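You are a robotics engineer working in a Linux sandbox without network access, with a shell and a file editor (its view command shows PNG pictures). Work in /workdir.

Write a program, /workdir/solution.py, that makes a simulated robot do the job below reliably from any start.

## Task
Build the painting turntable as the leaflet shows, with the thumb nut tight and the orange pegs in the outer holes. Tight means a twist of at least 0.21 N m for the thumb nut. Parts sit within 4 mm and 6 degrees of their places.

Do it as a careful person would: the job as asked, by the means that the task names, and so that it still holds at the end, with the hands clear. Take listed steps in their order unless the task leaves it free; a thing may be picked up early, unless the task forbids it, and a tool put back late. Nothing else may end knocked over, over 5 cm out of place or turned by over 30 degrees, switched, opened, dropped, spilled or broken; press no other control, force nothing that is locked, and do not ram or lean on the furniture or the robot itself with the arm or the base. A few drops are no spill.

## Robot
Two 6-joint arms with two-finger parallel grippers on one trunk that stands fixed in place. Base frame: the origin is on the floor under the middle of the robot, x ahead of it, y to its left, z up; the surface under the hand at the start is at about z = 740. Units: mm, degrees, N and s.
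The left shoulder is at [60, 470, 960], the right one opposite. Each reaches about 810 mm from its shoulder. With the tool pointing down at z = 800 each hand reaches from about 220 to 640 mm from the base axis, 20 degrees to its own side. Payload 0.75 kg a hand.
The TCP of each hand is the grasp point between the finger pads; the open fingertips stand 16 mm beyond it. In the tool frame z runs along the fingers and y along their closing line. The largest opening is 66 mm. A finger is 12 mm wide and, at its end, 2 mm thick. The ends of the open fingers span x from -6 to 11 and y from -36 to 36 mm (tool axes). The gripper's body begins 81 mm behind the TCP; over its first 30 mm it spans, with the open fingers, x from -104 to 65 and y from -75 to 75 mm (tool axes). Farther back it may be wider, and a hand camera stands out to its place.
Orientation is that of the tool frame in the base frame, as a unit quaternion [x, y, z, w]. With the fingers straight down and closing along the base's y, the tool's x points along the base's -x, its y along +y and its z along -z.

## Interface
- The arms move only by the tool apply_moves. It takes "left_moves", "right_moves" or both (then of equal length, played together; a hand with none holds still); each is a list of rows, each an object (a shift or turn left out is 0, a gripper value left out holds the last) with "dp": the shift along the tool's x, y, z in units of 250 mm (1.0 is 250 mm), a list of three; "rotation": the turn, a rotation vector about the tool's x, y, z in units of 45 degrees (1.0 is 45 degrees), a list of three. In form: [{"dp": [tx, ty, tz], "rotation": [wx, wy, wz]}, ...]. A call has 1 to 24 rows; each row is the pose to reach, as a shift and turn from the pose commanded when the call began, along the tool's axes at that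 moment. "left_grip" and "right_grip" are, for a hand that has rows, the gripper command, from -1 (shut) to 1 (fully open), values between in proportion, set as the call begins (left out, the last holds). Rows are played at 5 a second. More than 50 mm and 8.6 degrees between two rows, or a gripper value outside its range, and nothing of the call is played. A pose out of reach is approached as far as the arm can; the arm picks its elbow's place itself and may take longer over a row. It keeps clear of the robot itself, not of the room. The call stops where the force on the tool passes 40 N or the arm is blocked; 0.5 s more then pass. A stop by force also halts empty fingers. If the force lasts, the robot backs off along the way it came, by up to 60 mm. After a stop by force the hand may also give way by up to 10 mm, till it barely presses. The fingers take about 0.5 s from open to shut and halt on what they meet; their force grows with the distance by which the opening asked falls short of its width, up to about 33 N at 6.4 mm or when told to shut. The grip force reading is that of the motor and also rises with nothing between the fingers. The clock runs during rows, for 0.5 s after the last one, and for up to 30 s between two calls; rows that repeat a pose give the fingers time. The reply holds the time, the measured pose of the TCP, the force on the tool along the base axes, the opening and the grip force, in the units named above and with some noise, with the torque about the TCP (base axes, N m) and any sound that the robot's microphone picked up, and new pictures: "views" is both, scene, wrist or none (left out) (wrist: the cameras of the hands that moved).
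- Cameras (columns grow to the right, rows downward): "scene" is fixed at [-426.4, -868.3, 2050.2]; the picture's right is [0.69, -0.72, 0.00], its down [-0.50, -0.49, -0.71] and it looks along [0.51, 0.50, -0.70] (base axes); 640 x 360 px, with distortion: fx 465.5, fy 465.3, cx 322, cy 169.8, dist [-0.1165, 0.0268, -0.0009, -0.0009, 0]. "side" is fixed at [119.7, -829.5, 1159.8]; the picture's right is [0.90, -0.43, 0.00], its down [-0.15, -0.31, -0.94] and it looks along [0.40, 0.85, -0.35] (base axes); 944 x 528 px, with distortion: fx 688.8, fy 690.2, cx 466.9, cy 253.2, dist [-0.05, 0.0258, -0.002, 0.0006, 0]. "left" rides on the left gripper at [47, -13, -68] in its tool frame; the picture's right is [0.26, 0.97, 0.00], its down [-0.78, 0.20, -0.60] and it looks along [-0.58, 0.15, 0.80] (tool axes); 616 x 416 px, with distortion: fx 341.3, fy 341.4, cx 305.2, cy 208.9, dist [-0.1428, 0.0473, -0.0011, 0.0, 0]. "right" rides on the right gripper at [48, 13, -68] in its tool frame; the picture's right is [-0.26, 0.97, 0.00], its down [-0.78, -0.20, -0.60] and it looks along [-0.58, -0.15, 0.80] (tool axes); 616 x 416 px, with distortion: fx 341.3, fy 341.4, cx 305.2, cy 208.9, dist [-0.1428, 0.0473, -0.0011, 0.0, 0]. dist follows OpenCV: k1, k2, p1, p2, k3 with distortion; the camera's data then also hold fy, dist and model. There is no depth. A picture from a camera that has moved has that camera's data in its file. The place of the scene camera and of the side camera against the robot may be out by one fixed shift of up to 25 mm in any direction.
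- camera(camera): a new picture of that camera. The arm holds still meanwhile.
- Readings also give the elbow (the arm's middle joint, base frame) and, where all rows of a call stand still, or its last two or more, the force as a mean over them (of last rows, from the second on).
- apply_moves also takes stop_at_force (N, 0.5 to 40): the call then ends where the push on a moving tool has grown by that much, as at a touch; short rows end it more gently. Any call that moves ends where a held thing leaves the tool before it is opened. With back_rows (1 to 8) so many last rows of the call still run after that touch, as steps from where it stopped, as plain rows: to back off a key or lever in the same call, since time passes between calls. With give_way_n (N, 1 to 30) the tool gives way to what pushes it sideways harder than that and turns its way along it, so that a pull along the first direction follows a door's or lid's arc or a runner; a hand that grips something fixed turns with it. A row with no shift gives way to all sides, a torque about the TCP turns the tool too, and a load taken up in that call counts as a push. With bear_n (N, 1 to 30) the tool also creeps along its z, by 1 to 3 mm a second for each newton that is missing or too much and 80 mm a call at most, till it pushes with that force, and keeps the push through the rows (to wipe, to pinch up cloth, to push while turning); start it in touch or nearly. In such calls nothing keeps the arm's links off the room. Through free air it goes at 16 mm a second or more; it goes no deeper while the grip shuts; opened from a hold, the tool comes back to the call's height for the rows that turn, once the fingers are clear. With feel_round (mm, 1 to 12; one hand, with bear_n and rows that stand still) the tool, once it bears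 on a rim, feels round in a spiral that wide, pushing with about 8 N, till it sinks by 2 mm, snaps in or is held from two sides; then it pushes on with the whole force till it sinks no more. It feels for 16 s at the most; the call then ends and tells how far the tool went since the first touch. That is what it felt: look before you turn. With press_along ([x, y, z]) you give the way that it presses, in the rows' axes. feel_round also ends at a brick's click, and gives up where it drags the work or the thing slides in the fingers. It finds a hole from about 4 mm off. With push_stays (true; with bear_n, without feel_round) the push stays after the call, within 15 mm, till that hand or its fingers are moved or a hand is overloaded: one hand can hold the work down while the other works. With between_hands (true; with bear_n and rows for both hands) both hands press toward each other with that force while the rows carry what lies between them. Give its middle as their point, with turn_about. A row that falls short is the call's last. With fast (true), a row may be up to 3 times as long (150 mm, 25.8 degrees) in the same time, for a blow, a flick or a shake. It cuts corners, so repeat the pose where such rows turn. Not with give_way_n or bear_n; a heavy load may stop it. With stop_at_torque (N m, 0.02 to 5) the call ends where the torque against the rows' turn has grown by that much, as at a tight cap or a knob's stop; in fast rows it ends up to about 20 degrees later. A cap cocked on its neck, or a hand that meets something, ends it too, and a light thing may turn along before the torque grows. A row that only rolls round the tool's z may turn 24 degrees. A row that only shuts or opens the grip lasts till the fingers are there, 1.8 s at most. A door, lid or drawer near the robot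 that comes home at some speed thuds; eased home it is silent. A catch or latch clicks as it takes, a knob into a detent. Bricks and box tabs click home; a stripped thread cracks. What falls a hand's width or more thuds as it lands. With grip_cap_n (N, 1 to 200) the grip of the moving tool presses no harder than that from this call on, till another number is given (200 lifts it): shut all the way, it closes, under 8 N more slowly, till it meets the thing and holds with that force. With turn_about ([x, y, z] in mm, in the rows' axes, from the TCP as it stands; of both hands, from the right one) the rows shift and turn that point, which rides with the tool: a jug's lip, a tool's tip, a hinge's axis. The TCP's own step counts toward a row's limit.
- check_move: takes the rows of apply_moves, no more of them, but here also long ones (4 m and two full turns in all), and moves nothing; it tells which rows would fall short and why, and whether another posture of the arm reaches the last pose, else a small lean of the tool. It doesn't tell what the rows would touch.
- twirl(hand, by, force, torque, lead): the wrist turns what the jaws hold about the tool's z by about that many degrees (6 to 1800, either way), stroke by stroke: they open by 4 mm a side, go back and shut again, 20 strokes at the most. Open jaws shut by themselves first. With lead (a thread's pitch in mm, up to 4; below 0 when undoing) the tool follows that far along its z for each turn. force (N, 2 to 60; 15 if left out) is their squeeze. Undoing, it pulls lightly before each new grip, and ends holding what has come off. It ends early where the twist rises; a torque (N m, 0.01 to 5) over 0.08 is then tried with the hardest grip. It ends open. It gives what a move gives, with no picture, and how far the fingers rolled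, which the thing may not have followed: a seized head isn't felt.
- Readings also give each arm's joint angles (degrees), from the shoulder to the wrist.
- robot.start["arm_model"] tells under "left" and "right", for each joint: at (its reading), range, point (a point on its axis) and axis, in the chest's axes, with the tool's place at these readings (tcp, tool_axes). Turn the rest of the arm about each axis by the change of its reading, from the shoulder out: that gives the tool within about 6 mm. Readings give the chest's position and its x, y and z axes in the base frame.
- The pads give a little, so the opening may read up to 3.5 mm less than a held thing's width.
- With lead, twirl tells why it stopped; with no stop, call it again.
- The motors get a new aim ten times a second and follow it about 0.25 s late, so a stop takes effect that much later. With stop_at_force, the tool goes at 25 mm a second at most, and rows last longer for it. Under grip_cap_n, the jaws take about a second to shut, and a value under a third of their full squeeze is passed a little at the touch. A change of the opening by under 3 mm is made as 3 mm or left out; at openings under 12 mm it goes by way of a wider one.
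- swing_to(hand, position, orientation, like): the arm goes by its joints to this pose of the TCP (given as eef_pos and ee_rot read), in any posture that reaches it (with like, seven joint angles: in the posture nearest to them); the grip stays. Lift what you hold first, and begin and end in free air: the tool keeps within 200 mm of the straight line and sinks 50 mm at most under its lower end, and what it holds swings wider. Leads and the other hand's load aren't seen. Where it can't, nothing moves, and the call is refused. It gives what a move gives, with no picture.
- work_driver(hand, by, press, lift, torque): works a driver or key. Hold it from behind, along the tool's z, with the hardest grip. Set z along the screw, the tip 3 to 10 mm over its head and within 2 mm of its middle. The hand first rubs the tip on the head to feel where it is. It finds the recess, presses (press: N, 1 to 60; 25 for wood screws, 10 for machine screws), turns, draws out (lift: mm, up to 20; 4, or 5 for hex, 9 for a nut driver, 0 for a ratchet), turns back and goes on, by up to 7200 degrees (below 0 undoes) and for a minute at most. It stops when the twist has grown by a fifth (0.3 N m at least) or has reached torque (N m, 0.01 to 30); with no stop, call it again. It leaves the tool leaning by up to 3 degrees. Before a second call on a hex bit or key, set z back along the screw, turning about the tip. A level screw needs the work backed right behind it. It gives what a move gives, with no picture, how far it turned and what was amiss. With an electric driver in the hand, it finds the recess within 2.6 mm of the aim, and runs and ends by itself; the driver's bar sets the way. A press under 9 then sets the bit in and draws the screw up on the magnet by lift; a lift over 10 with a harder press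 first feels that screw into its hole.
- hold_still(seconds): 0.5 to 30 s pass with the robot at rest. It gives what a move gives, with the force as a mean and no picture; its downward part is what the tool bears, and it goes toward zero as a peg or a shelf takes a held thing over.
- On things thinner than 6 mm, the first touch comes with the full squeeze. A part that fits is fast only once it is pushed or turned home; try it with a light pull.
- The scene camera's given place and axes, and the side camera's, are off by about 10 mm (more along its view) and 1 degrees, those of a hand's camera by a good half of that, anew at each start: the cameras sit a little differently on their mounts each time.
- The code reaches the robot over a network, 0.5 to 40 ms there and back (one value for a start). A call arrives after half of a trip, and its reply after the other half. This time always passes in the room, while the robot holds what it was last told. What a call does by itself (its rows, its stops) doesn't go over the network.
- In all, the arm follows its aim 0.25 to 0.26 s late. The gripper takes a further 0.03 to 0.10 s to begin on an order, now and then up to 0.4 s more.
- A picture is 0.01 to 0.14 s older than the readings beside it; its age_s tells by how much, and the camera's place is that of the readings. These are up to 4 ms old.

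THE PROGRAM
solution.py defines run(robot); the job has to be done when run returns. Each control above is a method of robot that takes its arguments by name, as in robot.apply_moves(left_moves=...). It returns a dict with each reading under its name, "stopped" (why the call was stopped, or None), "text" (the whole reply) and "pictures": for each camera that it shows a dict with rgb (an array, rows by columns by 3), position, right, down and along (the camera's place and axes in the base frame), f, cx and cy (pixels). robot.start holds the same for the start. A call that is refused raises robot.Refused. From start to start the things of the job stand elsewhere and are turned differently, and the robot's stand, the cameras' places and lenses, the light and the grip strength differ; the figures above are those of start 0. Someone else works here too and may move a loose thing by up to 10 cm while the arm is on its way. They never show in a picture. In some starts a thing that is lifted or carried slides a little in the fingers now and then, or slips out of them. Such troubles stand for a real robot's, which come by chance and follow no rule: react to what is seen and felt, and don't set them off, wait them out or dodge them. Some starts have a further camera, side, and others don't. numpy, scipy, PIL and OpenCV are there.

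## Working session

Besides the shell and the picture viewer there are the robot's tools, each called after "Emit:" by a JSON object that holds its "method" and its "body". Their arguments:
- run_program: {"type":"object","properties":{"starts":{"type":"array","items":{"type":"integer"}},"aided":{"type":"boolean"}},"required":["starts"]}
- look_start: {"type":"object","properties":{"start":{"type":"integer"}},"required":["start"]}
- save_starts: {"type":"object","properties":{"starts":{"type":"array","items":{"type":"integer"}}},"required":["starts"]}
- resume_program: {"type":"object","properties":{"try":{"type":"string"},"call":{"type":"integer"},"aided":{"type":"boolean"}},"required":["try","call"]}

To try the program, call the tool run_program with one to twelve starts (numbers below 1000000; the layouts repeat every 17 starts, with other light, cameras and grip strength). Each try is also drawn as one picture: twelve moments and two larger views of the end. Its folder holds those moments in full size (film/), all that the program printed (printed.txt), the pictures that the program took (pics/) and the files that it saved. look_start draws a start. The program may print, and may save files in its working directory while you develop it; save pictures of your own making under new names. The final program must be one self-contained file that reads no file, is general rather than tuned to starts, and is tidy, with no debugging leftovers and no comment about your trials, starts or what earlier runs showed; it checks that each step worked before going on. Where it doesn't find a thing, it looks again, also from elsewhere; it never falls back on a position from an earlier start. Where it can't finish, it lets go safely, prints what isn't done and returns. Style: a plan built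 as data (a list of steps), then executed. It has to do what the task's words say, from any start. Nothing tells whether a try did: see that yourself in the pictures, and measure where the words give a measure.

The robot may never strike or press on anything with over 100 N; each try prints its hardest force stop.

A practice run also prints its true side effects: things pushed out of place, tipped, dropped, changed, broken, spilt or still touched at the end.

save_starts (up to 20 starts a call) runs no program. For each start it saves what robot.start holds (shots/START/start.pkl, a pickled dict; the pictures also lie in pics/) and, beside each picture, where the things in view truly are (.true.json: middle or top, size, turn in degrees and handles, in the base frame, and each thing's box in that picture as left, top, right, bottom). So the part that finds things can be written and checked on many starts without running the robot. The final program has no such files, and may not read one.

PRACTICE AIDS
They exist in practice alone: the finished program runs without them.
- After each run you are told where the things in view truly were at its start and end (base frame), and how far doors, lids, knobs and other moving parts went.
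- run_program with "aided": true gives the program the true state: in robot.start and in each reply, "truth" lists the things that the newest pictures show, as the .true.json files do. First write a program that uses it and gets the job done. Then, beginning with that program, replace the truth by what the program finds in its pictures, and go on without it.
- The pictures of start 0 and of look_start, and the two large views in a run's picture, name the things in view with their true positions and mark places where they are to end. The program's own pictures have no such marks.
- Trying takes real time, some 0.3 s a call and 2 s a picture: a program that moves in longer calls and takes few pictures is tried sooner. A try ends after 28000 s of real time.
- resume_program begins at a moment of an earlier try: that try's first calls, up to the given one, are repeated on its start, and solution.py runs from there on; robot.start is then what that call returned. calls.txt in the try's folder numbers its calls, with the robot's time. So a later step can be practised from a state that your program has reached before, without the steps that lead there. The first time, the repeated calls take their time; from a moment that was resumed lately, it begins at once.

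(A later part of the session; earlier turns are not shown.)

```bash
cd /workdir; cut -c1-200 runs/004_start3/printed.txt | head -56; cat > dev/mont.py <<'EOF'
import sys,cv2,numpy as np,os
def mont(files,out,cols=3,scale=1.0,rot=False,crop=None):
    ims=[]
    for f in files:
        i=cv2.imread(f) if isinstance(f,str) else f.copy()
        if crop: i=i[crop[1]:crop[3],crop[0]:crop[2]].copy()
        if rot: i=i[::-1,::-1].copy()
        i=cv2.resize(i,None,fx=scale,fy=scale,interpolation=cv2.INTER_CUBIC if scale>=1 else cv2.INTER_AREA)
        if isinstance(f,str): cv2.putText(i,os.path.basename(f)[:-4],(5,18),0,.6,(0,255,255),1)
        ims.append(i)
    H=max(i.shape[0] for i in ims);W=max(i.shape[1] for i in ims)
    ims=[cv2.copyMakeBorder(i,0,H-i.shape[0],0,W-i.shape[1],0) for i in ims]
    cols=min(cols,len(ims))
    while len(ims)%cols: ims.append(ims[0]*0)
    cv2.imwrite(out,np.vstack([np.hstack(ims[k:k+cols]) for k in range(0,len(ims),cols)]))
if __name__=='__main__':
    mont(sys.argv[4:],sys.argv[1],int(sys.argv[2]),float(sys.argv[3]))
EOF
ls runs/004_start3/pics/*png; python3 dev/mont.py tmp/a.png 3 1 $(ls runs/004_start3/pics/*right.png | sed -n 2,10p)
```

```text
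1 left [ 250.  350. 1000.] err [-0.7 -1.8  1.3] [-0.33  0.1   0.01] None 2.0 F [2.9, -1.8, 0.8] [32.5, -24.4, 0.0, 125.3, 0.3, 79.1, 0.2] 66.0 []
2 right grip 66 66.0 0.1 2.8 None
3 right grip 50 49.9 0.0 3.7 None
4 right grip 36 36.0 0.1 4.7 None
5 right grip 24 24.0 0.0 5.7 None
6 right grip 12 12.0 0.1 6.4 None
7 right grip 0 0.0 25.6 7.6 None
8 right grip 66 66.0 0.0 8.7 None
9 right [520. -80. 900.] err [-2.9 -3.4  0. ] [-0.36  0.76 -0.22] None 10.7 F [-4.5, -4.0, 1.4] [40.2, 34.3, 0.0, 75.1, 0.1, 41.5, 0.0] 66.0 []
10 right [521. -80. 900.] err [-2.1 -1.  -0.2] [-0.06  0.49 -0.05] None 11.4 F [-4.2, -3.6, 0.8] [40.2, 34.7, 0.0, 74.5, 0.4, 41.2, -0.2] 66.0 []
11 right [522. -80. 900.] err [-2.4 -0.5  0.3] [-0.02  0.38 -0.06] None 12.2 F [-4.6, -4.2, 0.0] [40.2, 34.8, 0.0, 74.3, 0.4, 41.2, -0.2] 66.0 []
12 right [523. -80. 900.] err [-2.1  0.7  0.2] [-0.02  0.38 -0.06] None 12.9 F [-4.8, -4.0, -0.2] [40.2, 35.2, 0.0, 73.8, 0.4, 41.4, -0.3] 66.0 []
13 right [524. -80. 900.] err [-2.3  1.2  1.1] [0.07 0.38 0.11] None 13.7 F [-4.9, -4.3, 0.2] [40.2, 35.3, 0.0, 73.4, 0.5, 41.6, -0.4] 66.0 []
14 right [526. -80. 900.] err [-2.4  0.9  1.1] [-0.02  0.38 -0.06] None 14.4 F [-6.3, -4.0, -0.2] [40.0, 35.6, 0.0, 72.9, 0.6, 41.9, -0.6] 66.0 []
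15 right [528. -80. 900.] err [-2.5  1.  -0.1] [-0.02  0.38 -0.06] None 15.2 F [-5.4, -4.9, -0.3] [39.9, 35.9, 0.0, 72.5, 0.7, 42.0, -0.8] 66.0 []
16 right [527. -80. 900.] err [-1.2  0.6 -0.1] [-0.02  0.38 -0.06] None 15.9 F [-4.6, -3.7, 0.2] [39.8, 35.9, 0.0, 72.4, 0.7, 42.0, -0.8] 66.0 []
17 right [526. -80. 900.] err [-0.2  0.6 -0.1] [-0.02  0.38 -0.06] None 16.7 F [-2.0, -1.6, 0.4] [39.8, 36.0, 0.0, 72.4, 0.7, 42.0, -0.8] 66.0 []
18 right [525. -80. 900.] err [ 0.7  0.5 -0.4] [-0.06  0.49 -0.05] None 17.4 F [2.9, 2.2, 1.8] [39.8, 36.0, 0.0, 72.4, 0.7, 42.0, -0.8] 66.0 []
19 right [524. -80. 900.] err [ 0.7 -0.1 -2.2] [-0.2   0.55 -0.07] None 18.1 F [3.2, 3.3, 0.7] [39.8, 36.0, 0.0, 72.7, 0.7, 41.9, -0.8] 66.0 []
20 right [522. -80. 900.] err [ 1.3 -1.4 -5.9] [-0.32  0.89 -0.08] None 18.9 F [4.3, 3.3, 0.7] [39.8, 36.0, 0.0, 73.3, 0.7, 41.7, -0.7] 66.0 []
21 right [520. -80. 900.] err [ 1.7 -1.  -7.8] [-0.48  1.1  -0.23] None 19.6 F [5.1, 4.5, -0.4] [40.0, 36.0, 0.0, 73.6, 0.6, 41.5, -0.5] 66.0 []
22 right [518. -80. 900.] err [  0.6  -1.4 -11.5] [-0.73  1.36 -0.12] None 20.4 F [6.3, 5.6, -0.7] [40.2, 36.0, 0.0, 74.3, 0.5, 41.3, -0.2] 66.0 []
23 right [516. -80. 900.] err [  0.4  -1.2 -13.1] [-0.78  1.49 -0.15] None 21.1 F [6.5, 5.5, -1.3] [40.4, 35.8, 0.0, 74.8, 0.3, 41.0, 0.1] 66.0 []
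24 right [520. -80. 900.] err [ -3.4  -0.8 -12. ] [-0.79  1.34  0.09] None 21.9 F [-0.7, -1.9, -1.9] [40.4, 35.8, 0.0, 74.8, 0.3, 41.0, -0.1] 66.0 []
25 right [520. -79. 900.] err [-2.2 -1.  -9.6] [-0.53  1.05  0.02] None 22.6 F [-2.7, -1.7, -2.4] [40.4, 35.7, 0.0, 74.4, 0.3, 41.2, -0.1] 66.0 []
26 right [520. -78. 900.] err [-1.3 -1.3 -7.7] [-0.49  0.95  0.01] None 23.4 F [-2.7, -2.0, -1.2] [40.4, 35.7, 0.0, 74.1, 0.3, 41.2, -0.1] 66.0 []
27 right [520. -77. 900.] err [-1.  -1.8 -6.1] [-0.35  0.88  0.03] None 24.1 F [-2.9, -2.7, -1.5] [40.4, 35.7, 0.0, 73.8, 0.3, 41.5, 0.0] 66.0 []
28 right [520. -76. 900.] err [-0.8 -2.6 -5.7] [-0.3   0.93 -0.22] None 24.9 F [-2.9, -2.8, -1.4] [40.4, 35.7, 0.0, 73.7, 0.3, 41.5, 0.1] 66.0 []
29 right [520. -74. 900.] err [-1.4 -2.6 -4.3] [-0.28  0.79 -0.09] None 25.6 F [-3.0, -3.4, -1.0] [40.6, 35.7, 0.0, 73.5, 0.2, 41.6, 0.4] 66.0 []
30 right [520. -72. 900.] err [-1.1 -1.7 -0.7] [ 0.08  0.53 -0.13] None 26.4 F [-4.8, -4.1, -0.7] [40.8, 35.7, 0.0, 72.9, 0.0, 41.9, 0.7] 66.0 []
31 right [520. -73. 900.] err [-1.  -0.6 -0.7] [ 0.08  0.53 -0.13] None 27.1 F [-2.4, -1.6, -0.4] [40.8, 35.7, 0.0, 72.8, 0.0, 41.9, 0.7] 66.0 []
32 right [520. -74. 900.] err [-1.   0.4 -0.6] [ 0.08  0.53 -0.13] None 27.9 F [-1.6, -1.5, 0.7] [40.8, 35.7, 0.0, 72.8, 0.0, 41.9, 0.7] 66.0 []
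33 right [520. -75. 900.] err [-1.   1.4 -0.7] [ 0.08  0.53 -0.13] None 28.6 F [2.0, 1.0, -0.5] [40.8, 35.8, 0.0, 72.8, 0.0, 41.9, 0.7] 66.0 []
34 right [520. -76. 900.] err [-0.9  2.1 -0.8] [-0.06  0.49 -0.05] None 29.4 F [2.6, 3.0, -0.4] [40.8, 35.7, 0.0, 72.9, 0.0, 41.9, 0.5] 66.0 []
35 right [520. -78. 900.] err [-1.7  2.2 -3.4] [-0.25  0.68 -0.1 ] None 30.1 F [2.9, 3.3, 1.0] [40.7, 35.8, 0.0, 73.3, 0.1, 41.7, 0.4] 66.0 []
36 right [520. -80. 900.] err [-1.2  1.7 -6.4] [-0.46  0.96 -0.09] None 30.9 F [4.1, 3.1, -0.1] [40.4, 35.7, 0.0, 73.8, 0.2, 41.5, 0.0] 66.0 []
37 right [520. -82. 900.] err [-0.6  1.7 -7.3] [-0.53  1.05  0.02] None 31.6 F [4.6, 5.0, -0.1] [40.2, 35.7, 0.0, 74.0, 0.4, 41.4, -0.3] 66.0 []
38 right [520. -84. 900.] err [ -1.4   1.4 -11. ] [-0.75  1.24  0.08] None 32.4 F [5.7, 6.2, -1.5] [40.1, 35.7, 0.0, 74.7, 0.5, 41.1, -0.5] 66.0 []
39 right [520. -80. 900.] err [ -1.3  -2.5 -10.6] [-0.68  1.14 -0.03] None 33.1 F [-1.6, -2.2, -2.1] [40.1, 35.7, 0.0, 74.6, 0.5, 41.0, -0.5] 66.0 []
40 right [520. -80. 901.] err [ -1.   -2.2 -10.7] [-0.68  1.14 -0.03] None 33.9 F [-2.0, -1.7, -2.3] [40.1, 35.7, 0.0, 74.5, 0.5, 41.1, -0.5] 66.0 []
41 right [520. -80. 902.] err [ -1.2  -2.  -11.1] [-0.68  1.3  -0.27] None 34.6 F [-1.0, -1.3, -3.0] [40.1, 35.7, 0.0, 74.4, 0.5, 41.4, -0.3] 66.0 []
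42 right [520. -80. 903.] err [ -0.9  -2.1 -11.2] [-0.59  1.3  -0.1 ] None 35.3 F [-1.4, -1.1, -1.9] [40.1, 35.7, 0.0, 74.2, 0.5, 41.6, -0.3] 66.0 []
43 right [520. -80. 904.] err [ -1.   -2.1 -12. ] [-0.57  1.33 -0.24] None 36.1 F [0.1, -0.7, -1.8] [40.1, 35.6, 0.0, 74.2, 0.5, 41.7, -0.3] 66.0 []
44 right [520. -80. 906.] err [ -1.4  -2.2 -13.1] [-0.78  1.49 -0.15] None 36.8 F [-0.7, -1.1, -2.3] [40.1, 35.6, 0.0, 74.0, 0.5, 42.0, -0.3] 66.0 []
45 right [520. -80. 908.] err [ -1.5  -2.1 -14.1] [-0.78  1.49 -0.15] None 37.6 F [-0.5, -0.4, -3.1] [40.1, 35.6, 0.0, 73.8, 0.5, 42.3, -0.3] 66.0 []
46 right [520. -80. 907.] err [ -1.4  -2.  -12.8] [-0.74  1.39 -0.16] None 38.3 F [2.3, 1.8, -2.3] [40.1, 35.6, 0.0, 73.7, 0.5, 42.4, -0.3] 66.0 []
47 right [520. -80. 906.] err [ -0.9  -1.6 -11.4] [-0.71  1.4  -0.26] None 39.1 F [5.0, 3.6, -0.8] [40.1, 35.6, 0.0, 73.7, 0.5, 42.3, -0.3] 66.0 []
48 right [520. -80. 905.] err [ -0.8  -1.5 -10.2] [-0.59  1.3  -0.1 ] None 39.8 F [3.0, 4.0, -0.8] [40.1, 35.6, 0.0, 73.7, 0.5, 42.2, -0.3] 66.0 []
49 right [520. -80. 904.] err [-0.6 -1.3 -8.9] [-0.55  1.19 -0.11] None 40.6 F [3.8, 3.4, -0.9] [40.1, 35.6, 0.0, 73.7, 0.5, 42.1, -0.3] 66.0 []
50 right [520. -80. 902.] err [ 0.  -1.1 -6.5] [-0.41  1.13 -0.09] None 41.3 F [3.1, 3.3, -0.5] [40.1, 35.5, 0.0, 73.7, 0.5, 41.9, -0.3] 66.0 []
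51 right [520. -80. 900.] err [ 0.4 -0.7 -4.7] [-0.18  0.83 -0.06] None 42.1 F [3.6, 2.3, -0.4] [40.1, 35.5, 0.0, 73.9, 0.5, 41.5, -0.3] 66.0 []
52 right [520. -80. 898.] err [ 0.9 -0.2 -2.5] [-0.14  0.72 -0.07] None 42.8 F [3.6, 2.0, 0.7] [40.1, 35.5, 0.0, 73.9, 0.5, 41.3, -0.3] 66.0 []
53 right [520. -80. 896.] err [ 0.3 -0.5 -2.1] [-0.14  0.72 -0.07] None 43.6 F [3.7, 2.9, -0.1] [40.1, 35.5, 0.0, 74.3, 0.5, 40.8, -0.2] 66.0 []
54 right [520. -80. 900.] err [ 0.  -0.7 -6.3] [-0.14  0.72 -0.07] None 44.3 F [2.0, 1.9, -1.0] [40.1, 35.5, 0.0, 74.3, 0.5, 40.9, -0.3] 66.0 []
55 right [620. -80. 870.] err [-2.4  1.1 -0.9] [0.17 0.52 0.25] None 45.6 F [-8.5, -7.0, -0.1] [37.8, 53.8, 0.0, 46.9, -13.3, 46.8, 23.9] 66.0 []
56 right [590.  10. 870.] err [  4.9 -17.2  20.4] [ 0.84 -0.58  0.28] None 46.8 F [-2.9, -3.2, 4.7] [44.6, 69.2, 0.0, 12.8, -14.8, 65.3, 26.8] 66.0 [('right hand out of reach, approached as far as the
runs/004_start3/pics/000_left.png
runs/004_start3/pics/000_right.png
runs/004_start3/pics/000_scene.png
runs/004_start3/pics/000_side.png
runs/004_start3/pics/002_right.png
runs/004_start3/pics/003_right.png
runs/004_start3/pics/004_right.png
runs/004_start3/pics/005_right.png
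runs/004_start3/pics/007_right.png
runs/004_start3/pics/008_right.png
runs/004_start3/pics/010_right.png
runs/004_start3/pics/063_right.png
runs/004_start3/pics/064_right.png
runs/004_start3/pics/065_right.png
runs/004_start3/pics/067_right.png
runs/004_start3/pics/068_right.png
runs/004_start3/pics/069_right.png
runs/004_start3/pics/070_side.png
```

View /workdir/tmp/a.png

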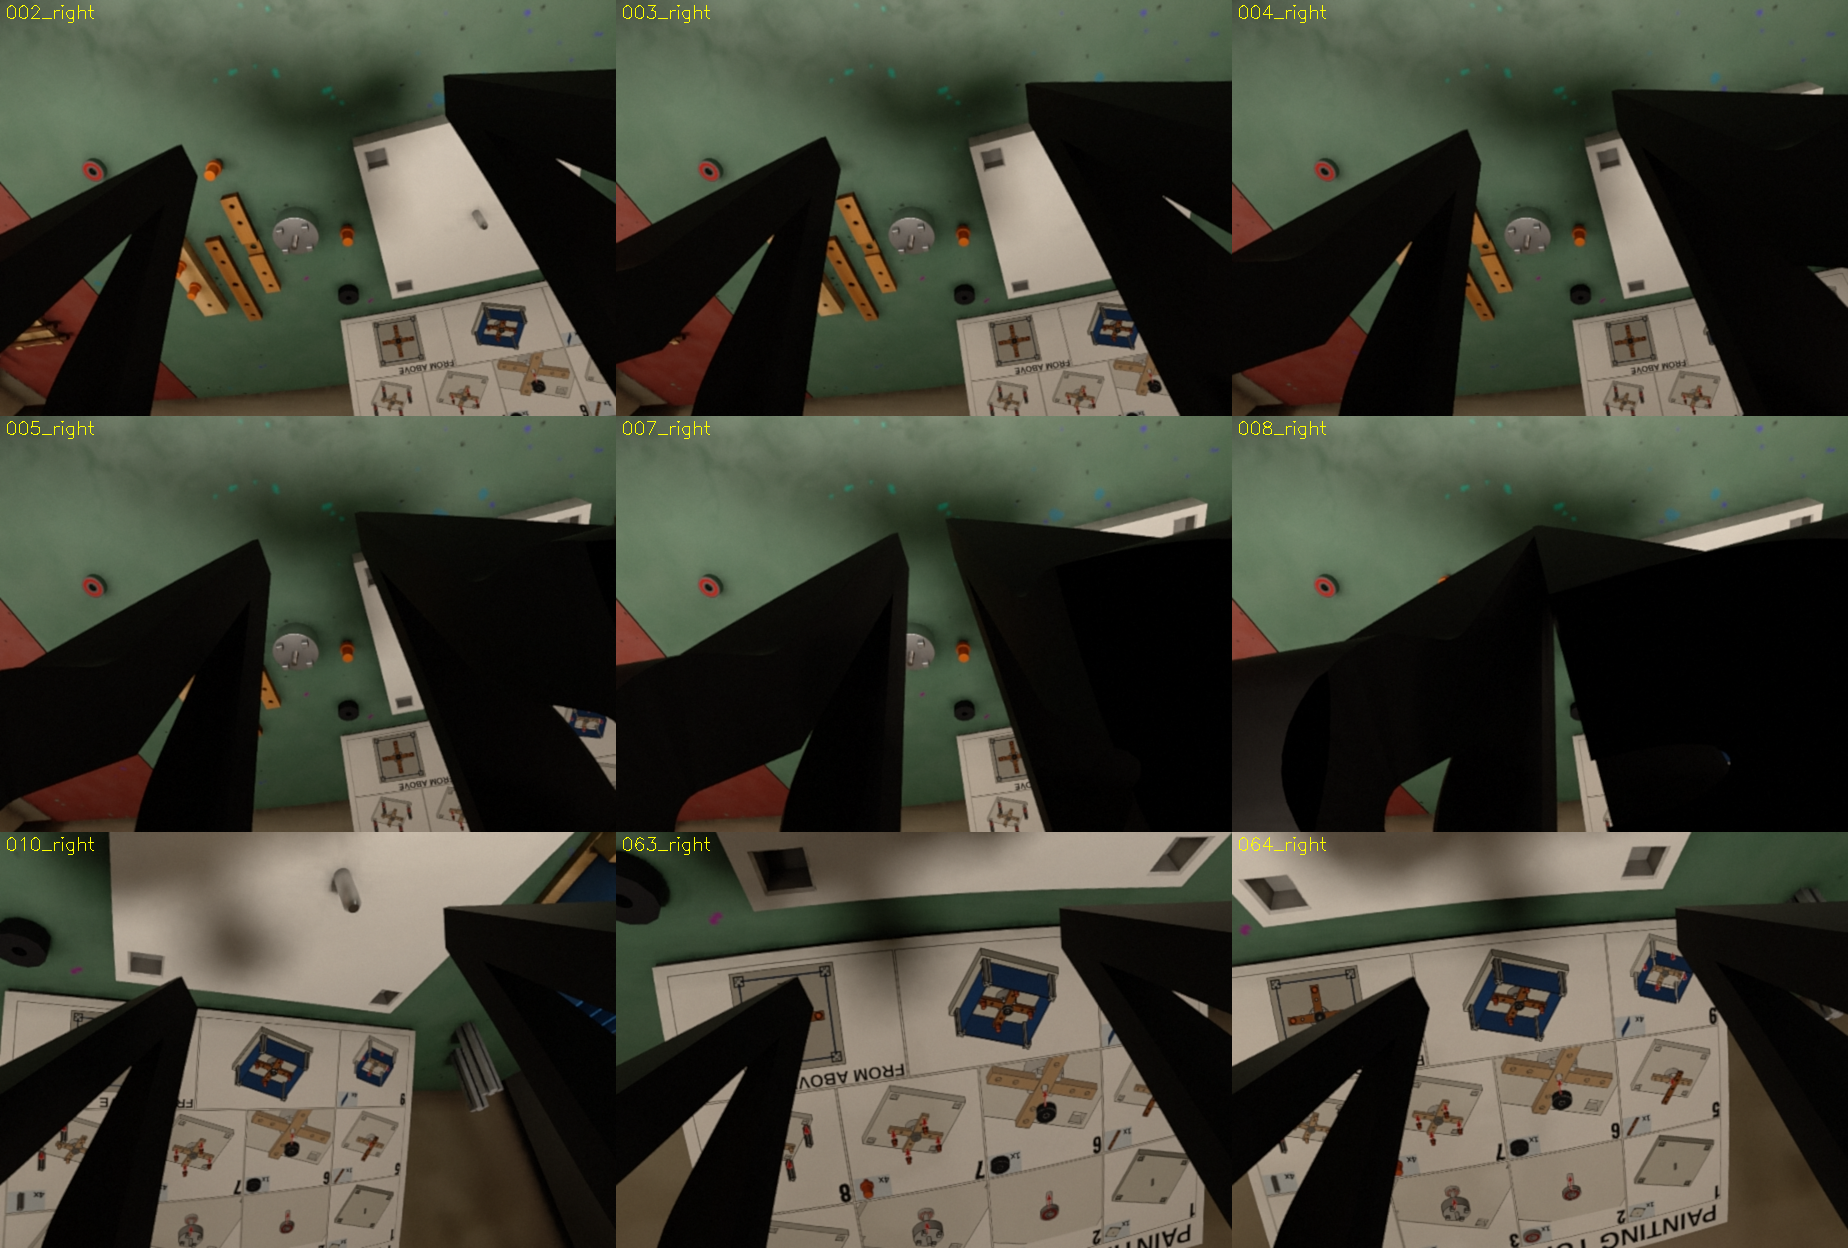

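```bash
cd /workdir; python3 - <<'EOF'
import sys; sys.path.insert(0,'dev')
from mont import mont
mont(['runs/004_start3/pics/063_right.png','runs/004_start3/pics/068_right.png'],'tmp/a.png',1,2.3,rot=True,crop=(0,80,616,416))
mont([f'shots/{s}/pics/000_side.png' for s in (1,2,3,6,8,16)],'tmp/b.png',2,1)
EOF
```

```text
(no output)
```

View /workdir/tmp/a.png

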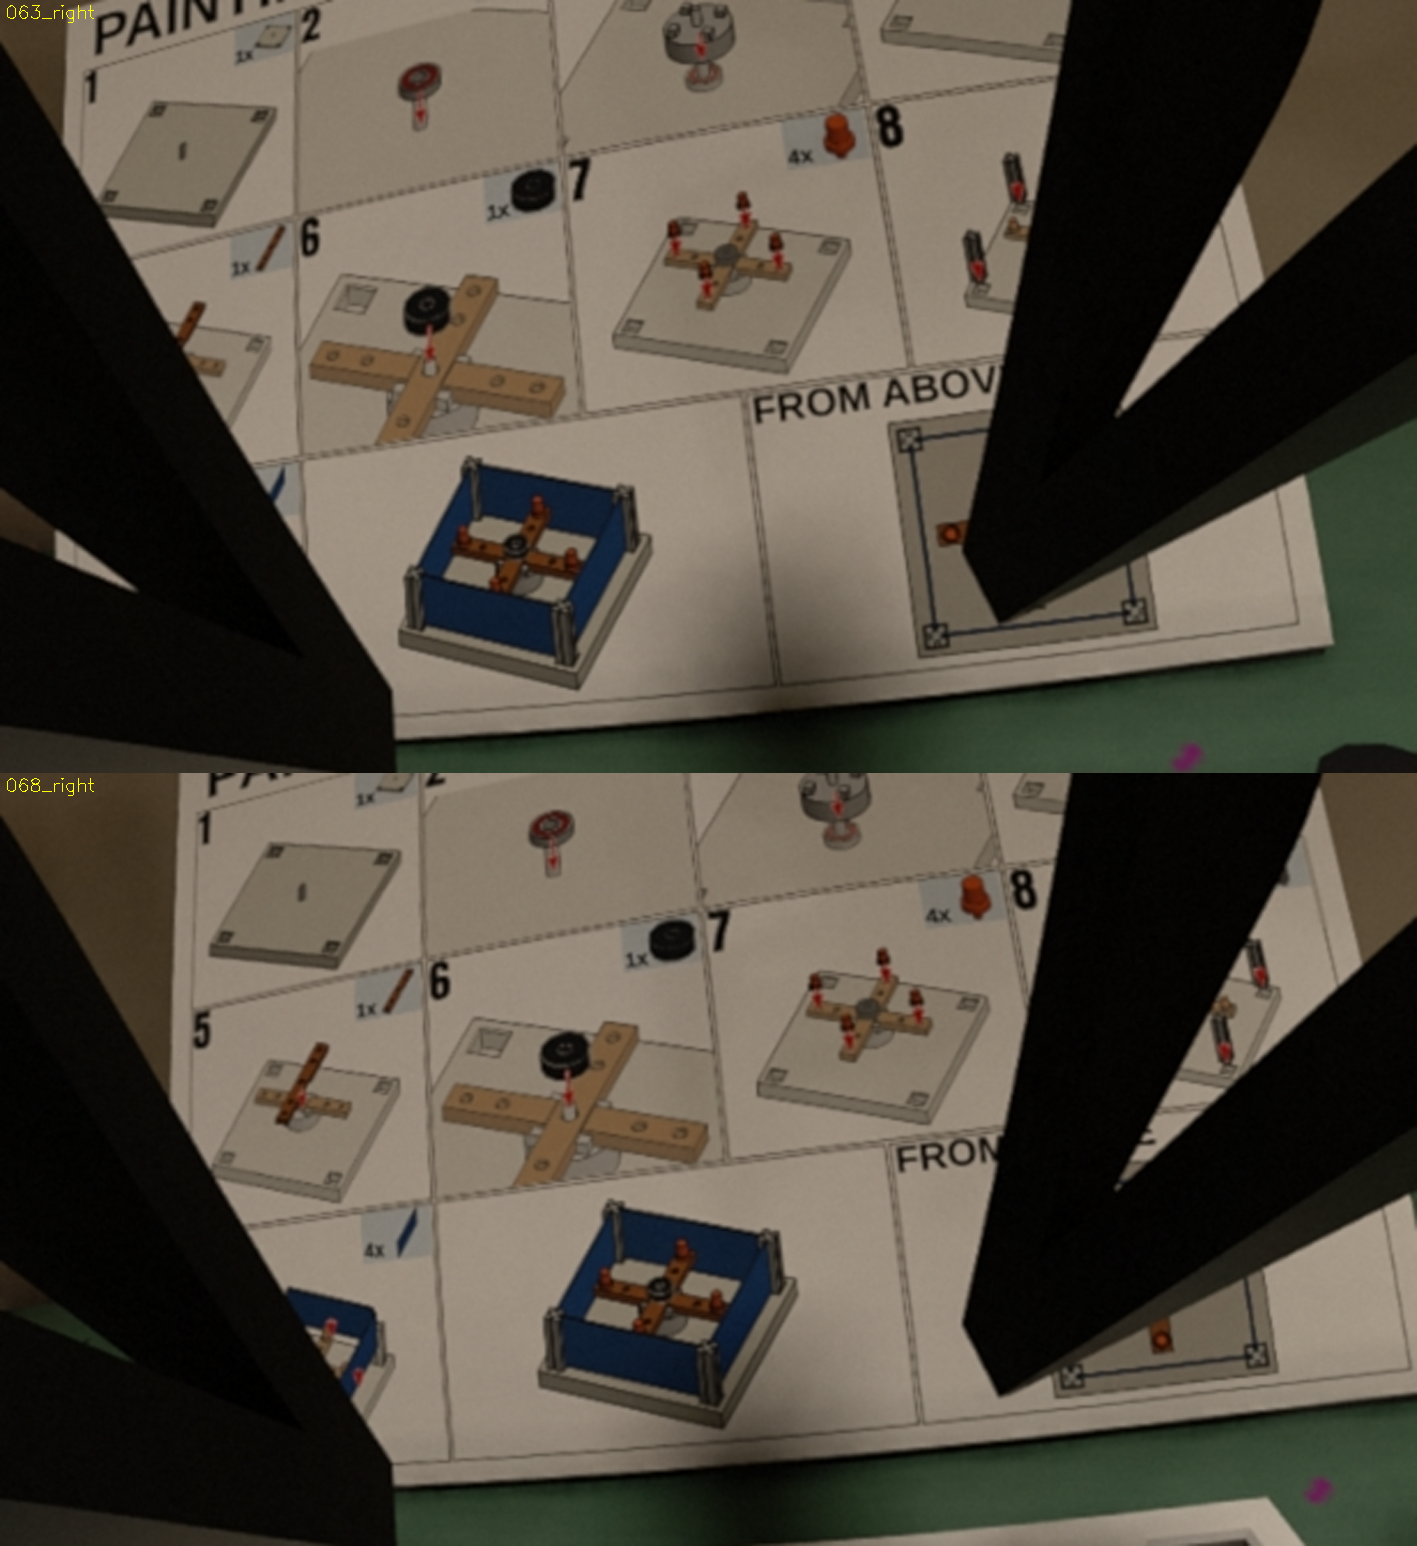

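View /workdir/tmp/b.png

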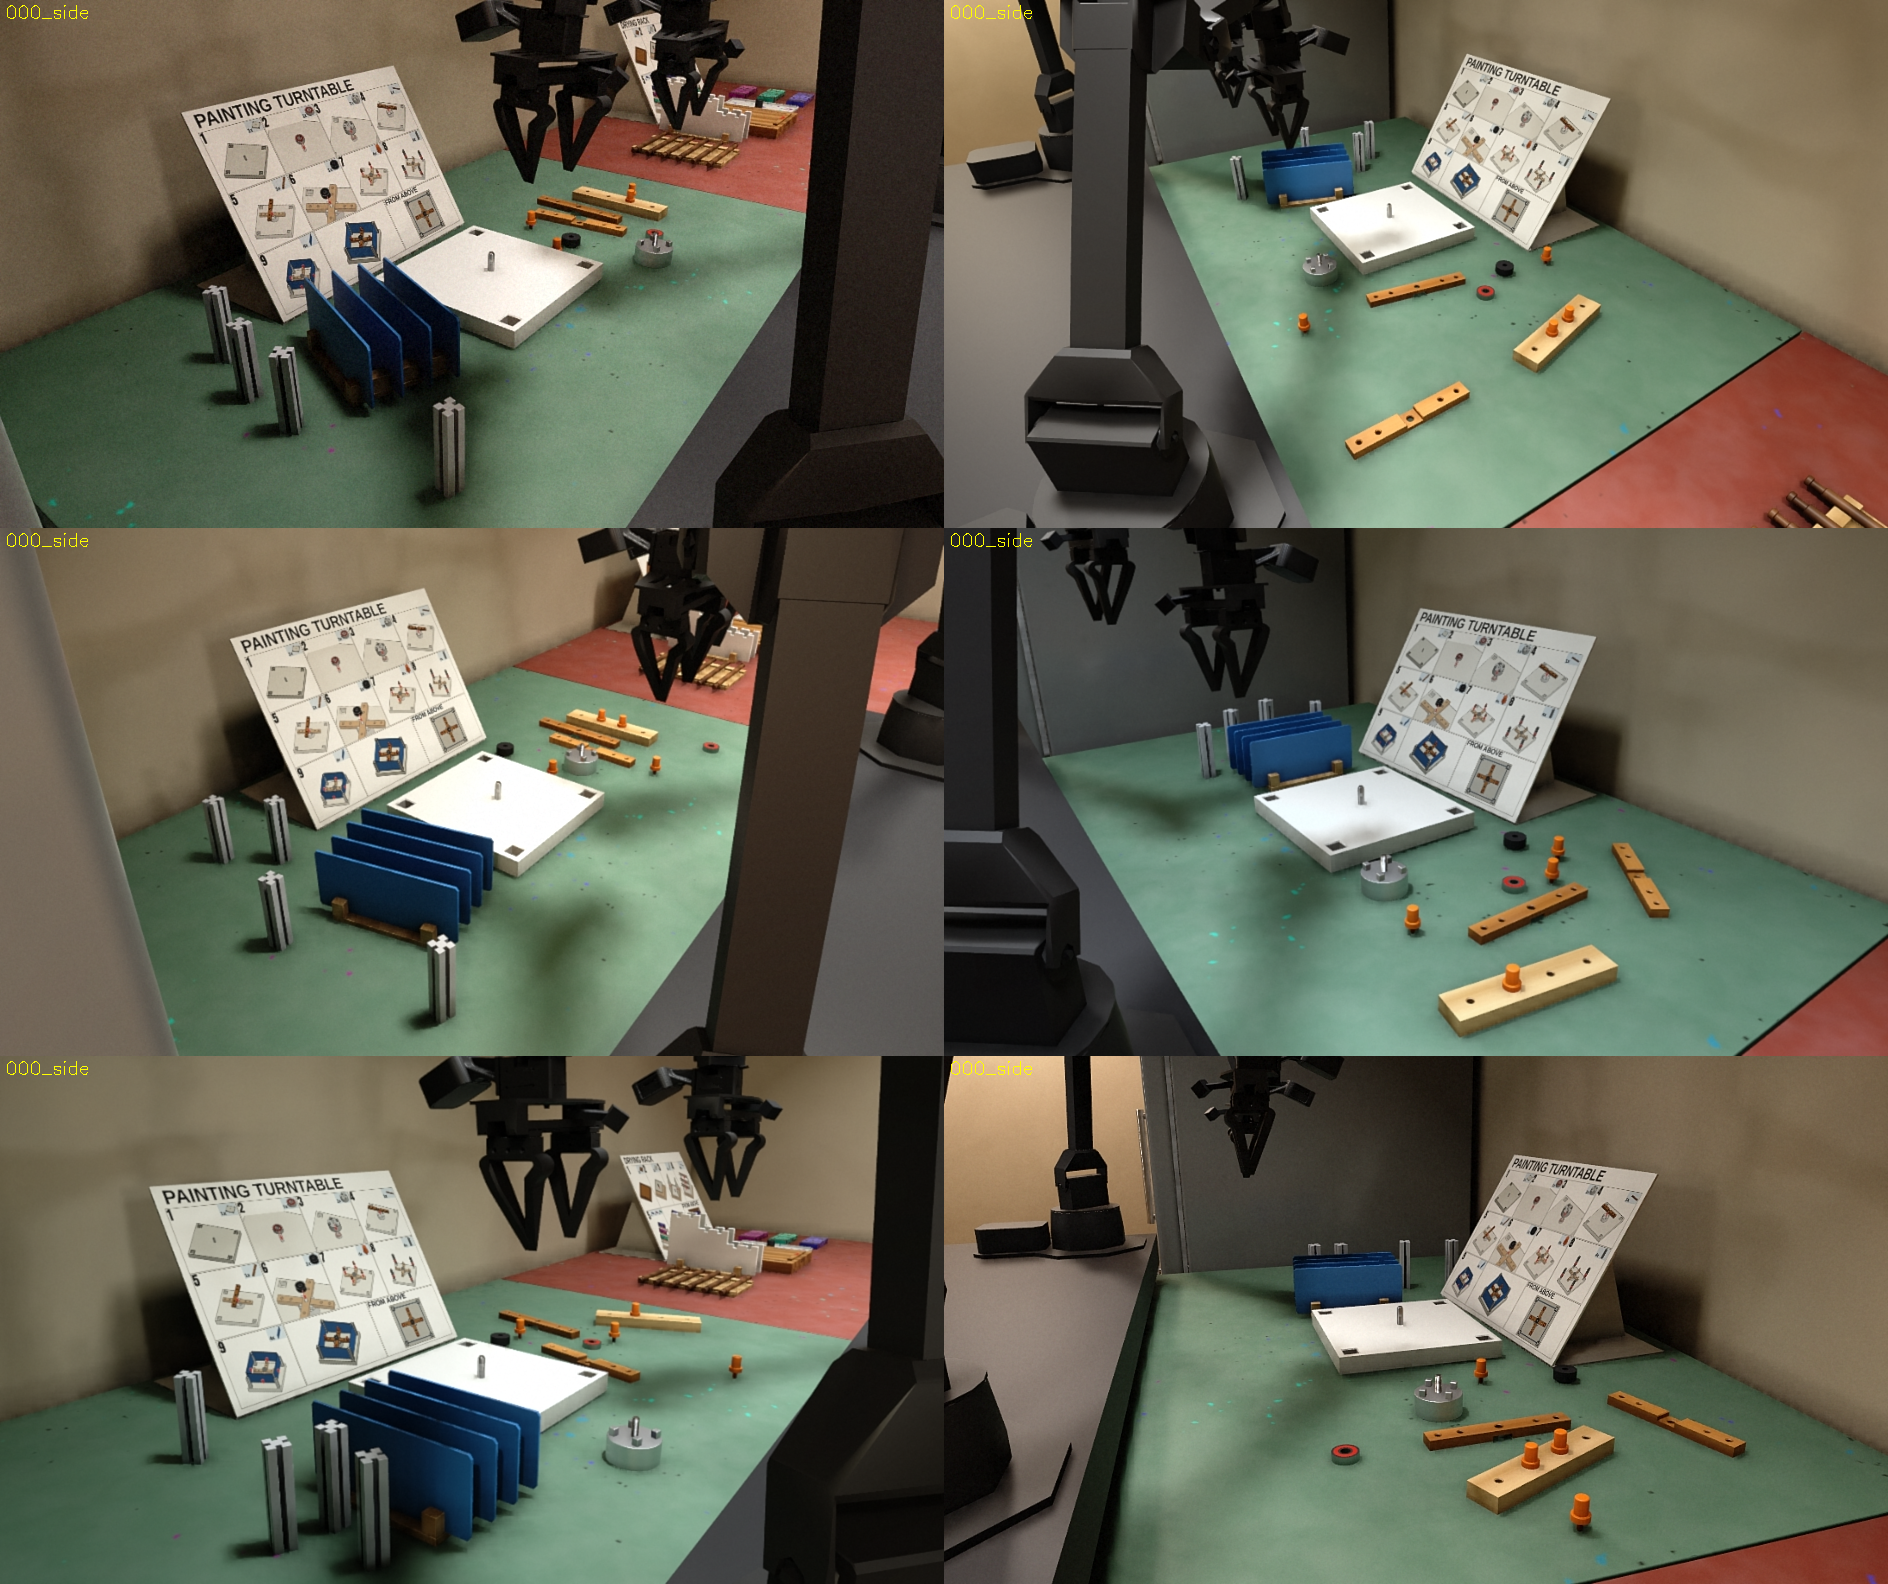

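```bash
cd /workdir; cat > dev/camu.py <<'EOF'
import numpy as np, cv2
def Kof(p): return np.array([[p['f'],0,p['cx']],[0,p['fy'],p['cy']],[0,0,1.]])
def Rof(p): 
    R=np.array([p['right'],p['down'],p['along']],float).T
    u,_,v=np.linalg.svd(R); return u@v
def rays(p,uv):
    n=cv2.undistortPointsIter(np.array(uv,float).reshape(-1,1,2),Kof(p),np.array(p['dist'],float),None,None,(3,30,1e-9)).reshape(-1,2)
    return np.c_[n,np.ones(len(n))]@Rof(p).T
def onz(p,uv,z):
    d=rays(p,uv); c=np.array(p['position']); return c+d*((z-c[2])/d[:,2])[:,None]
def proj(p,X):
    Y=(np.array(X,float).reshape(-1,3)-p['position'])@Rof(p)
    return cv2.projectPoints(Y,np.zeros(3),np.zeros(3),Kof(p),np.array(p['dist'],float))[0].reshape(-1,2)
def ortho(p,z,x0=200,x1=950,y0=-600,y1=550,s=1):
    xs=np.arange(x1,x0,-s);ys=np.arange(y1,y0,-s)
    X=np.stack(np.meshgrid(xs,ys,indexing='ij'),-1).reshape(-1,2); X=np.c_[X,np.full(len(X),z)]
    uv=proj(p,X).reshape(len(xs),len(ys),2).astype('f4')
    return cv2.remap(p['rgb'][...,::-1],uv[...,0],uv[...,1],1)
EOF
python3 - <<'EOF'
import sys,pickle; sys.path.insert(0,'dev')
from camu import *; from mont import mont
ims=[]
for s in range(17):
    d=pickle.load(open(f'shots/{s}/start.pkl','rb'))
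    p=d['pictures']['side' if s in(0,1,6,9) else 'scene']
    o=ortho(p,760,300,850,-300,300,1.5)
    for x in (400,500,600,700):
        cv2.line(o,(0,int((850-x)/1.5)),(400,int((850-x)/1.5)),(0,0,255),1)
    for y in (-100,0,100): cv2.line(o,(int((300-y)/1.5),0),(int((300-y)/1.5),500),(0,0,255),1)
    for sy in(470,-470): cv2.circle(o,(int((300-sy)/1.5),int((850-60)/1.5)),400,(255,255,0),1)
    cv2.putText(o,str(s),(5,25),0,.8,(0,255,255),2); ims.append(o)
mont(ims,'tmp/a.png',5,1)
EOF
```

```text
(no output)
```

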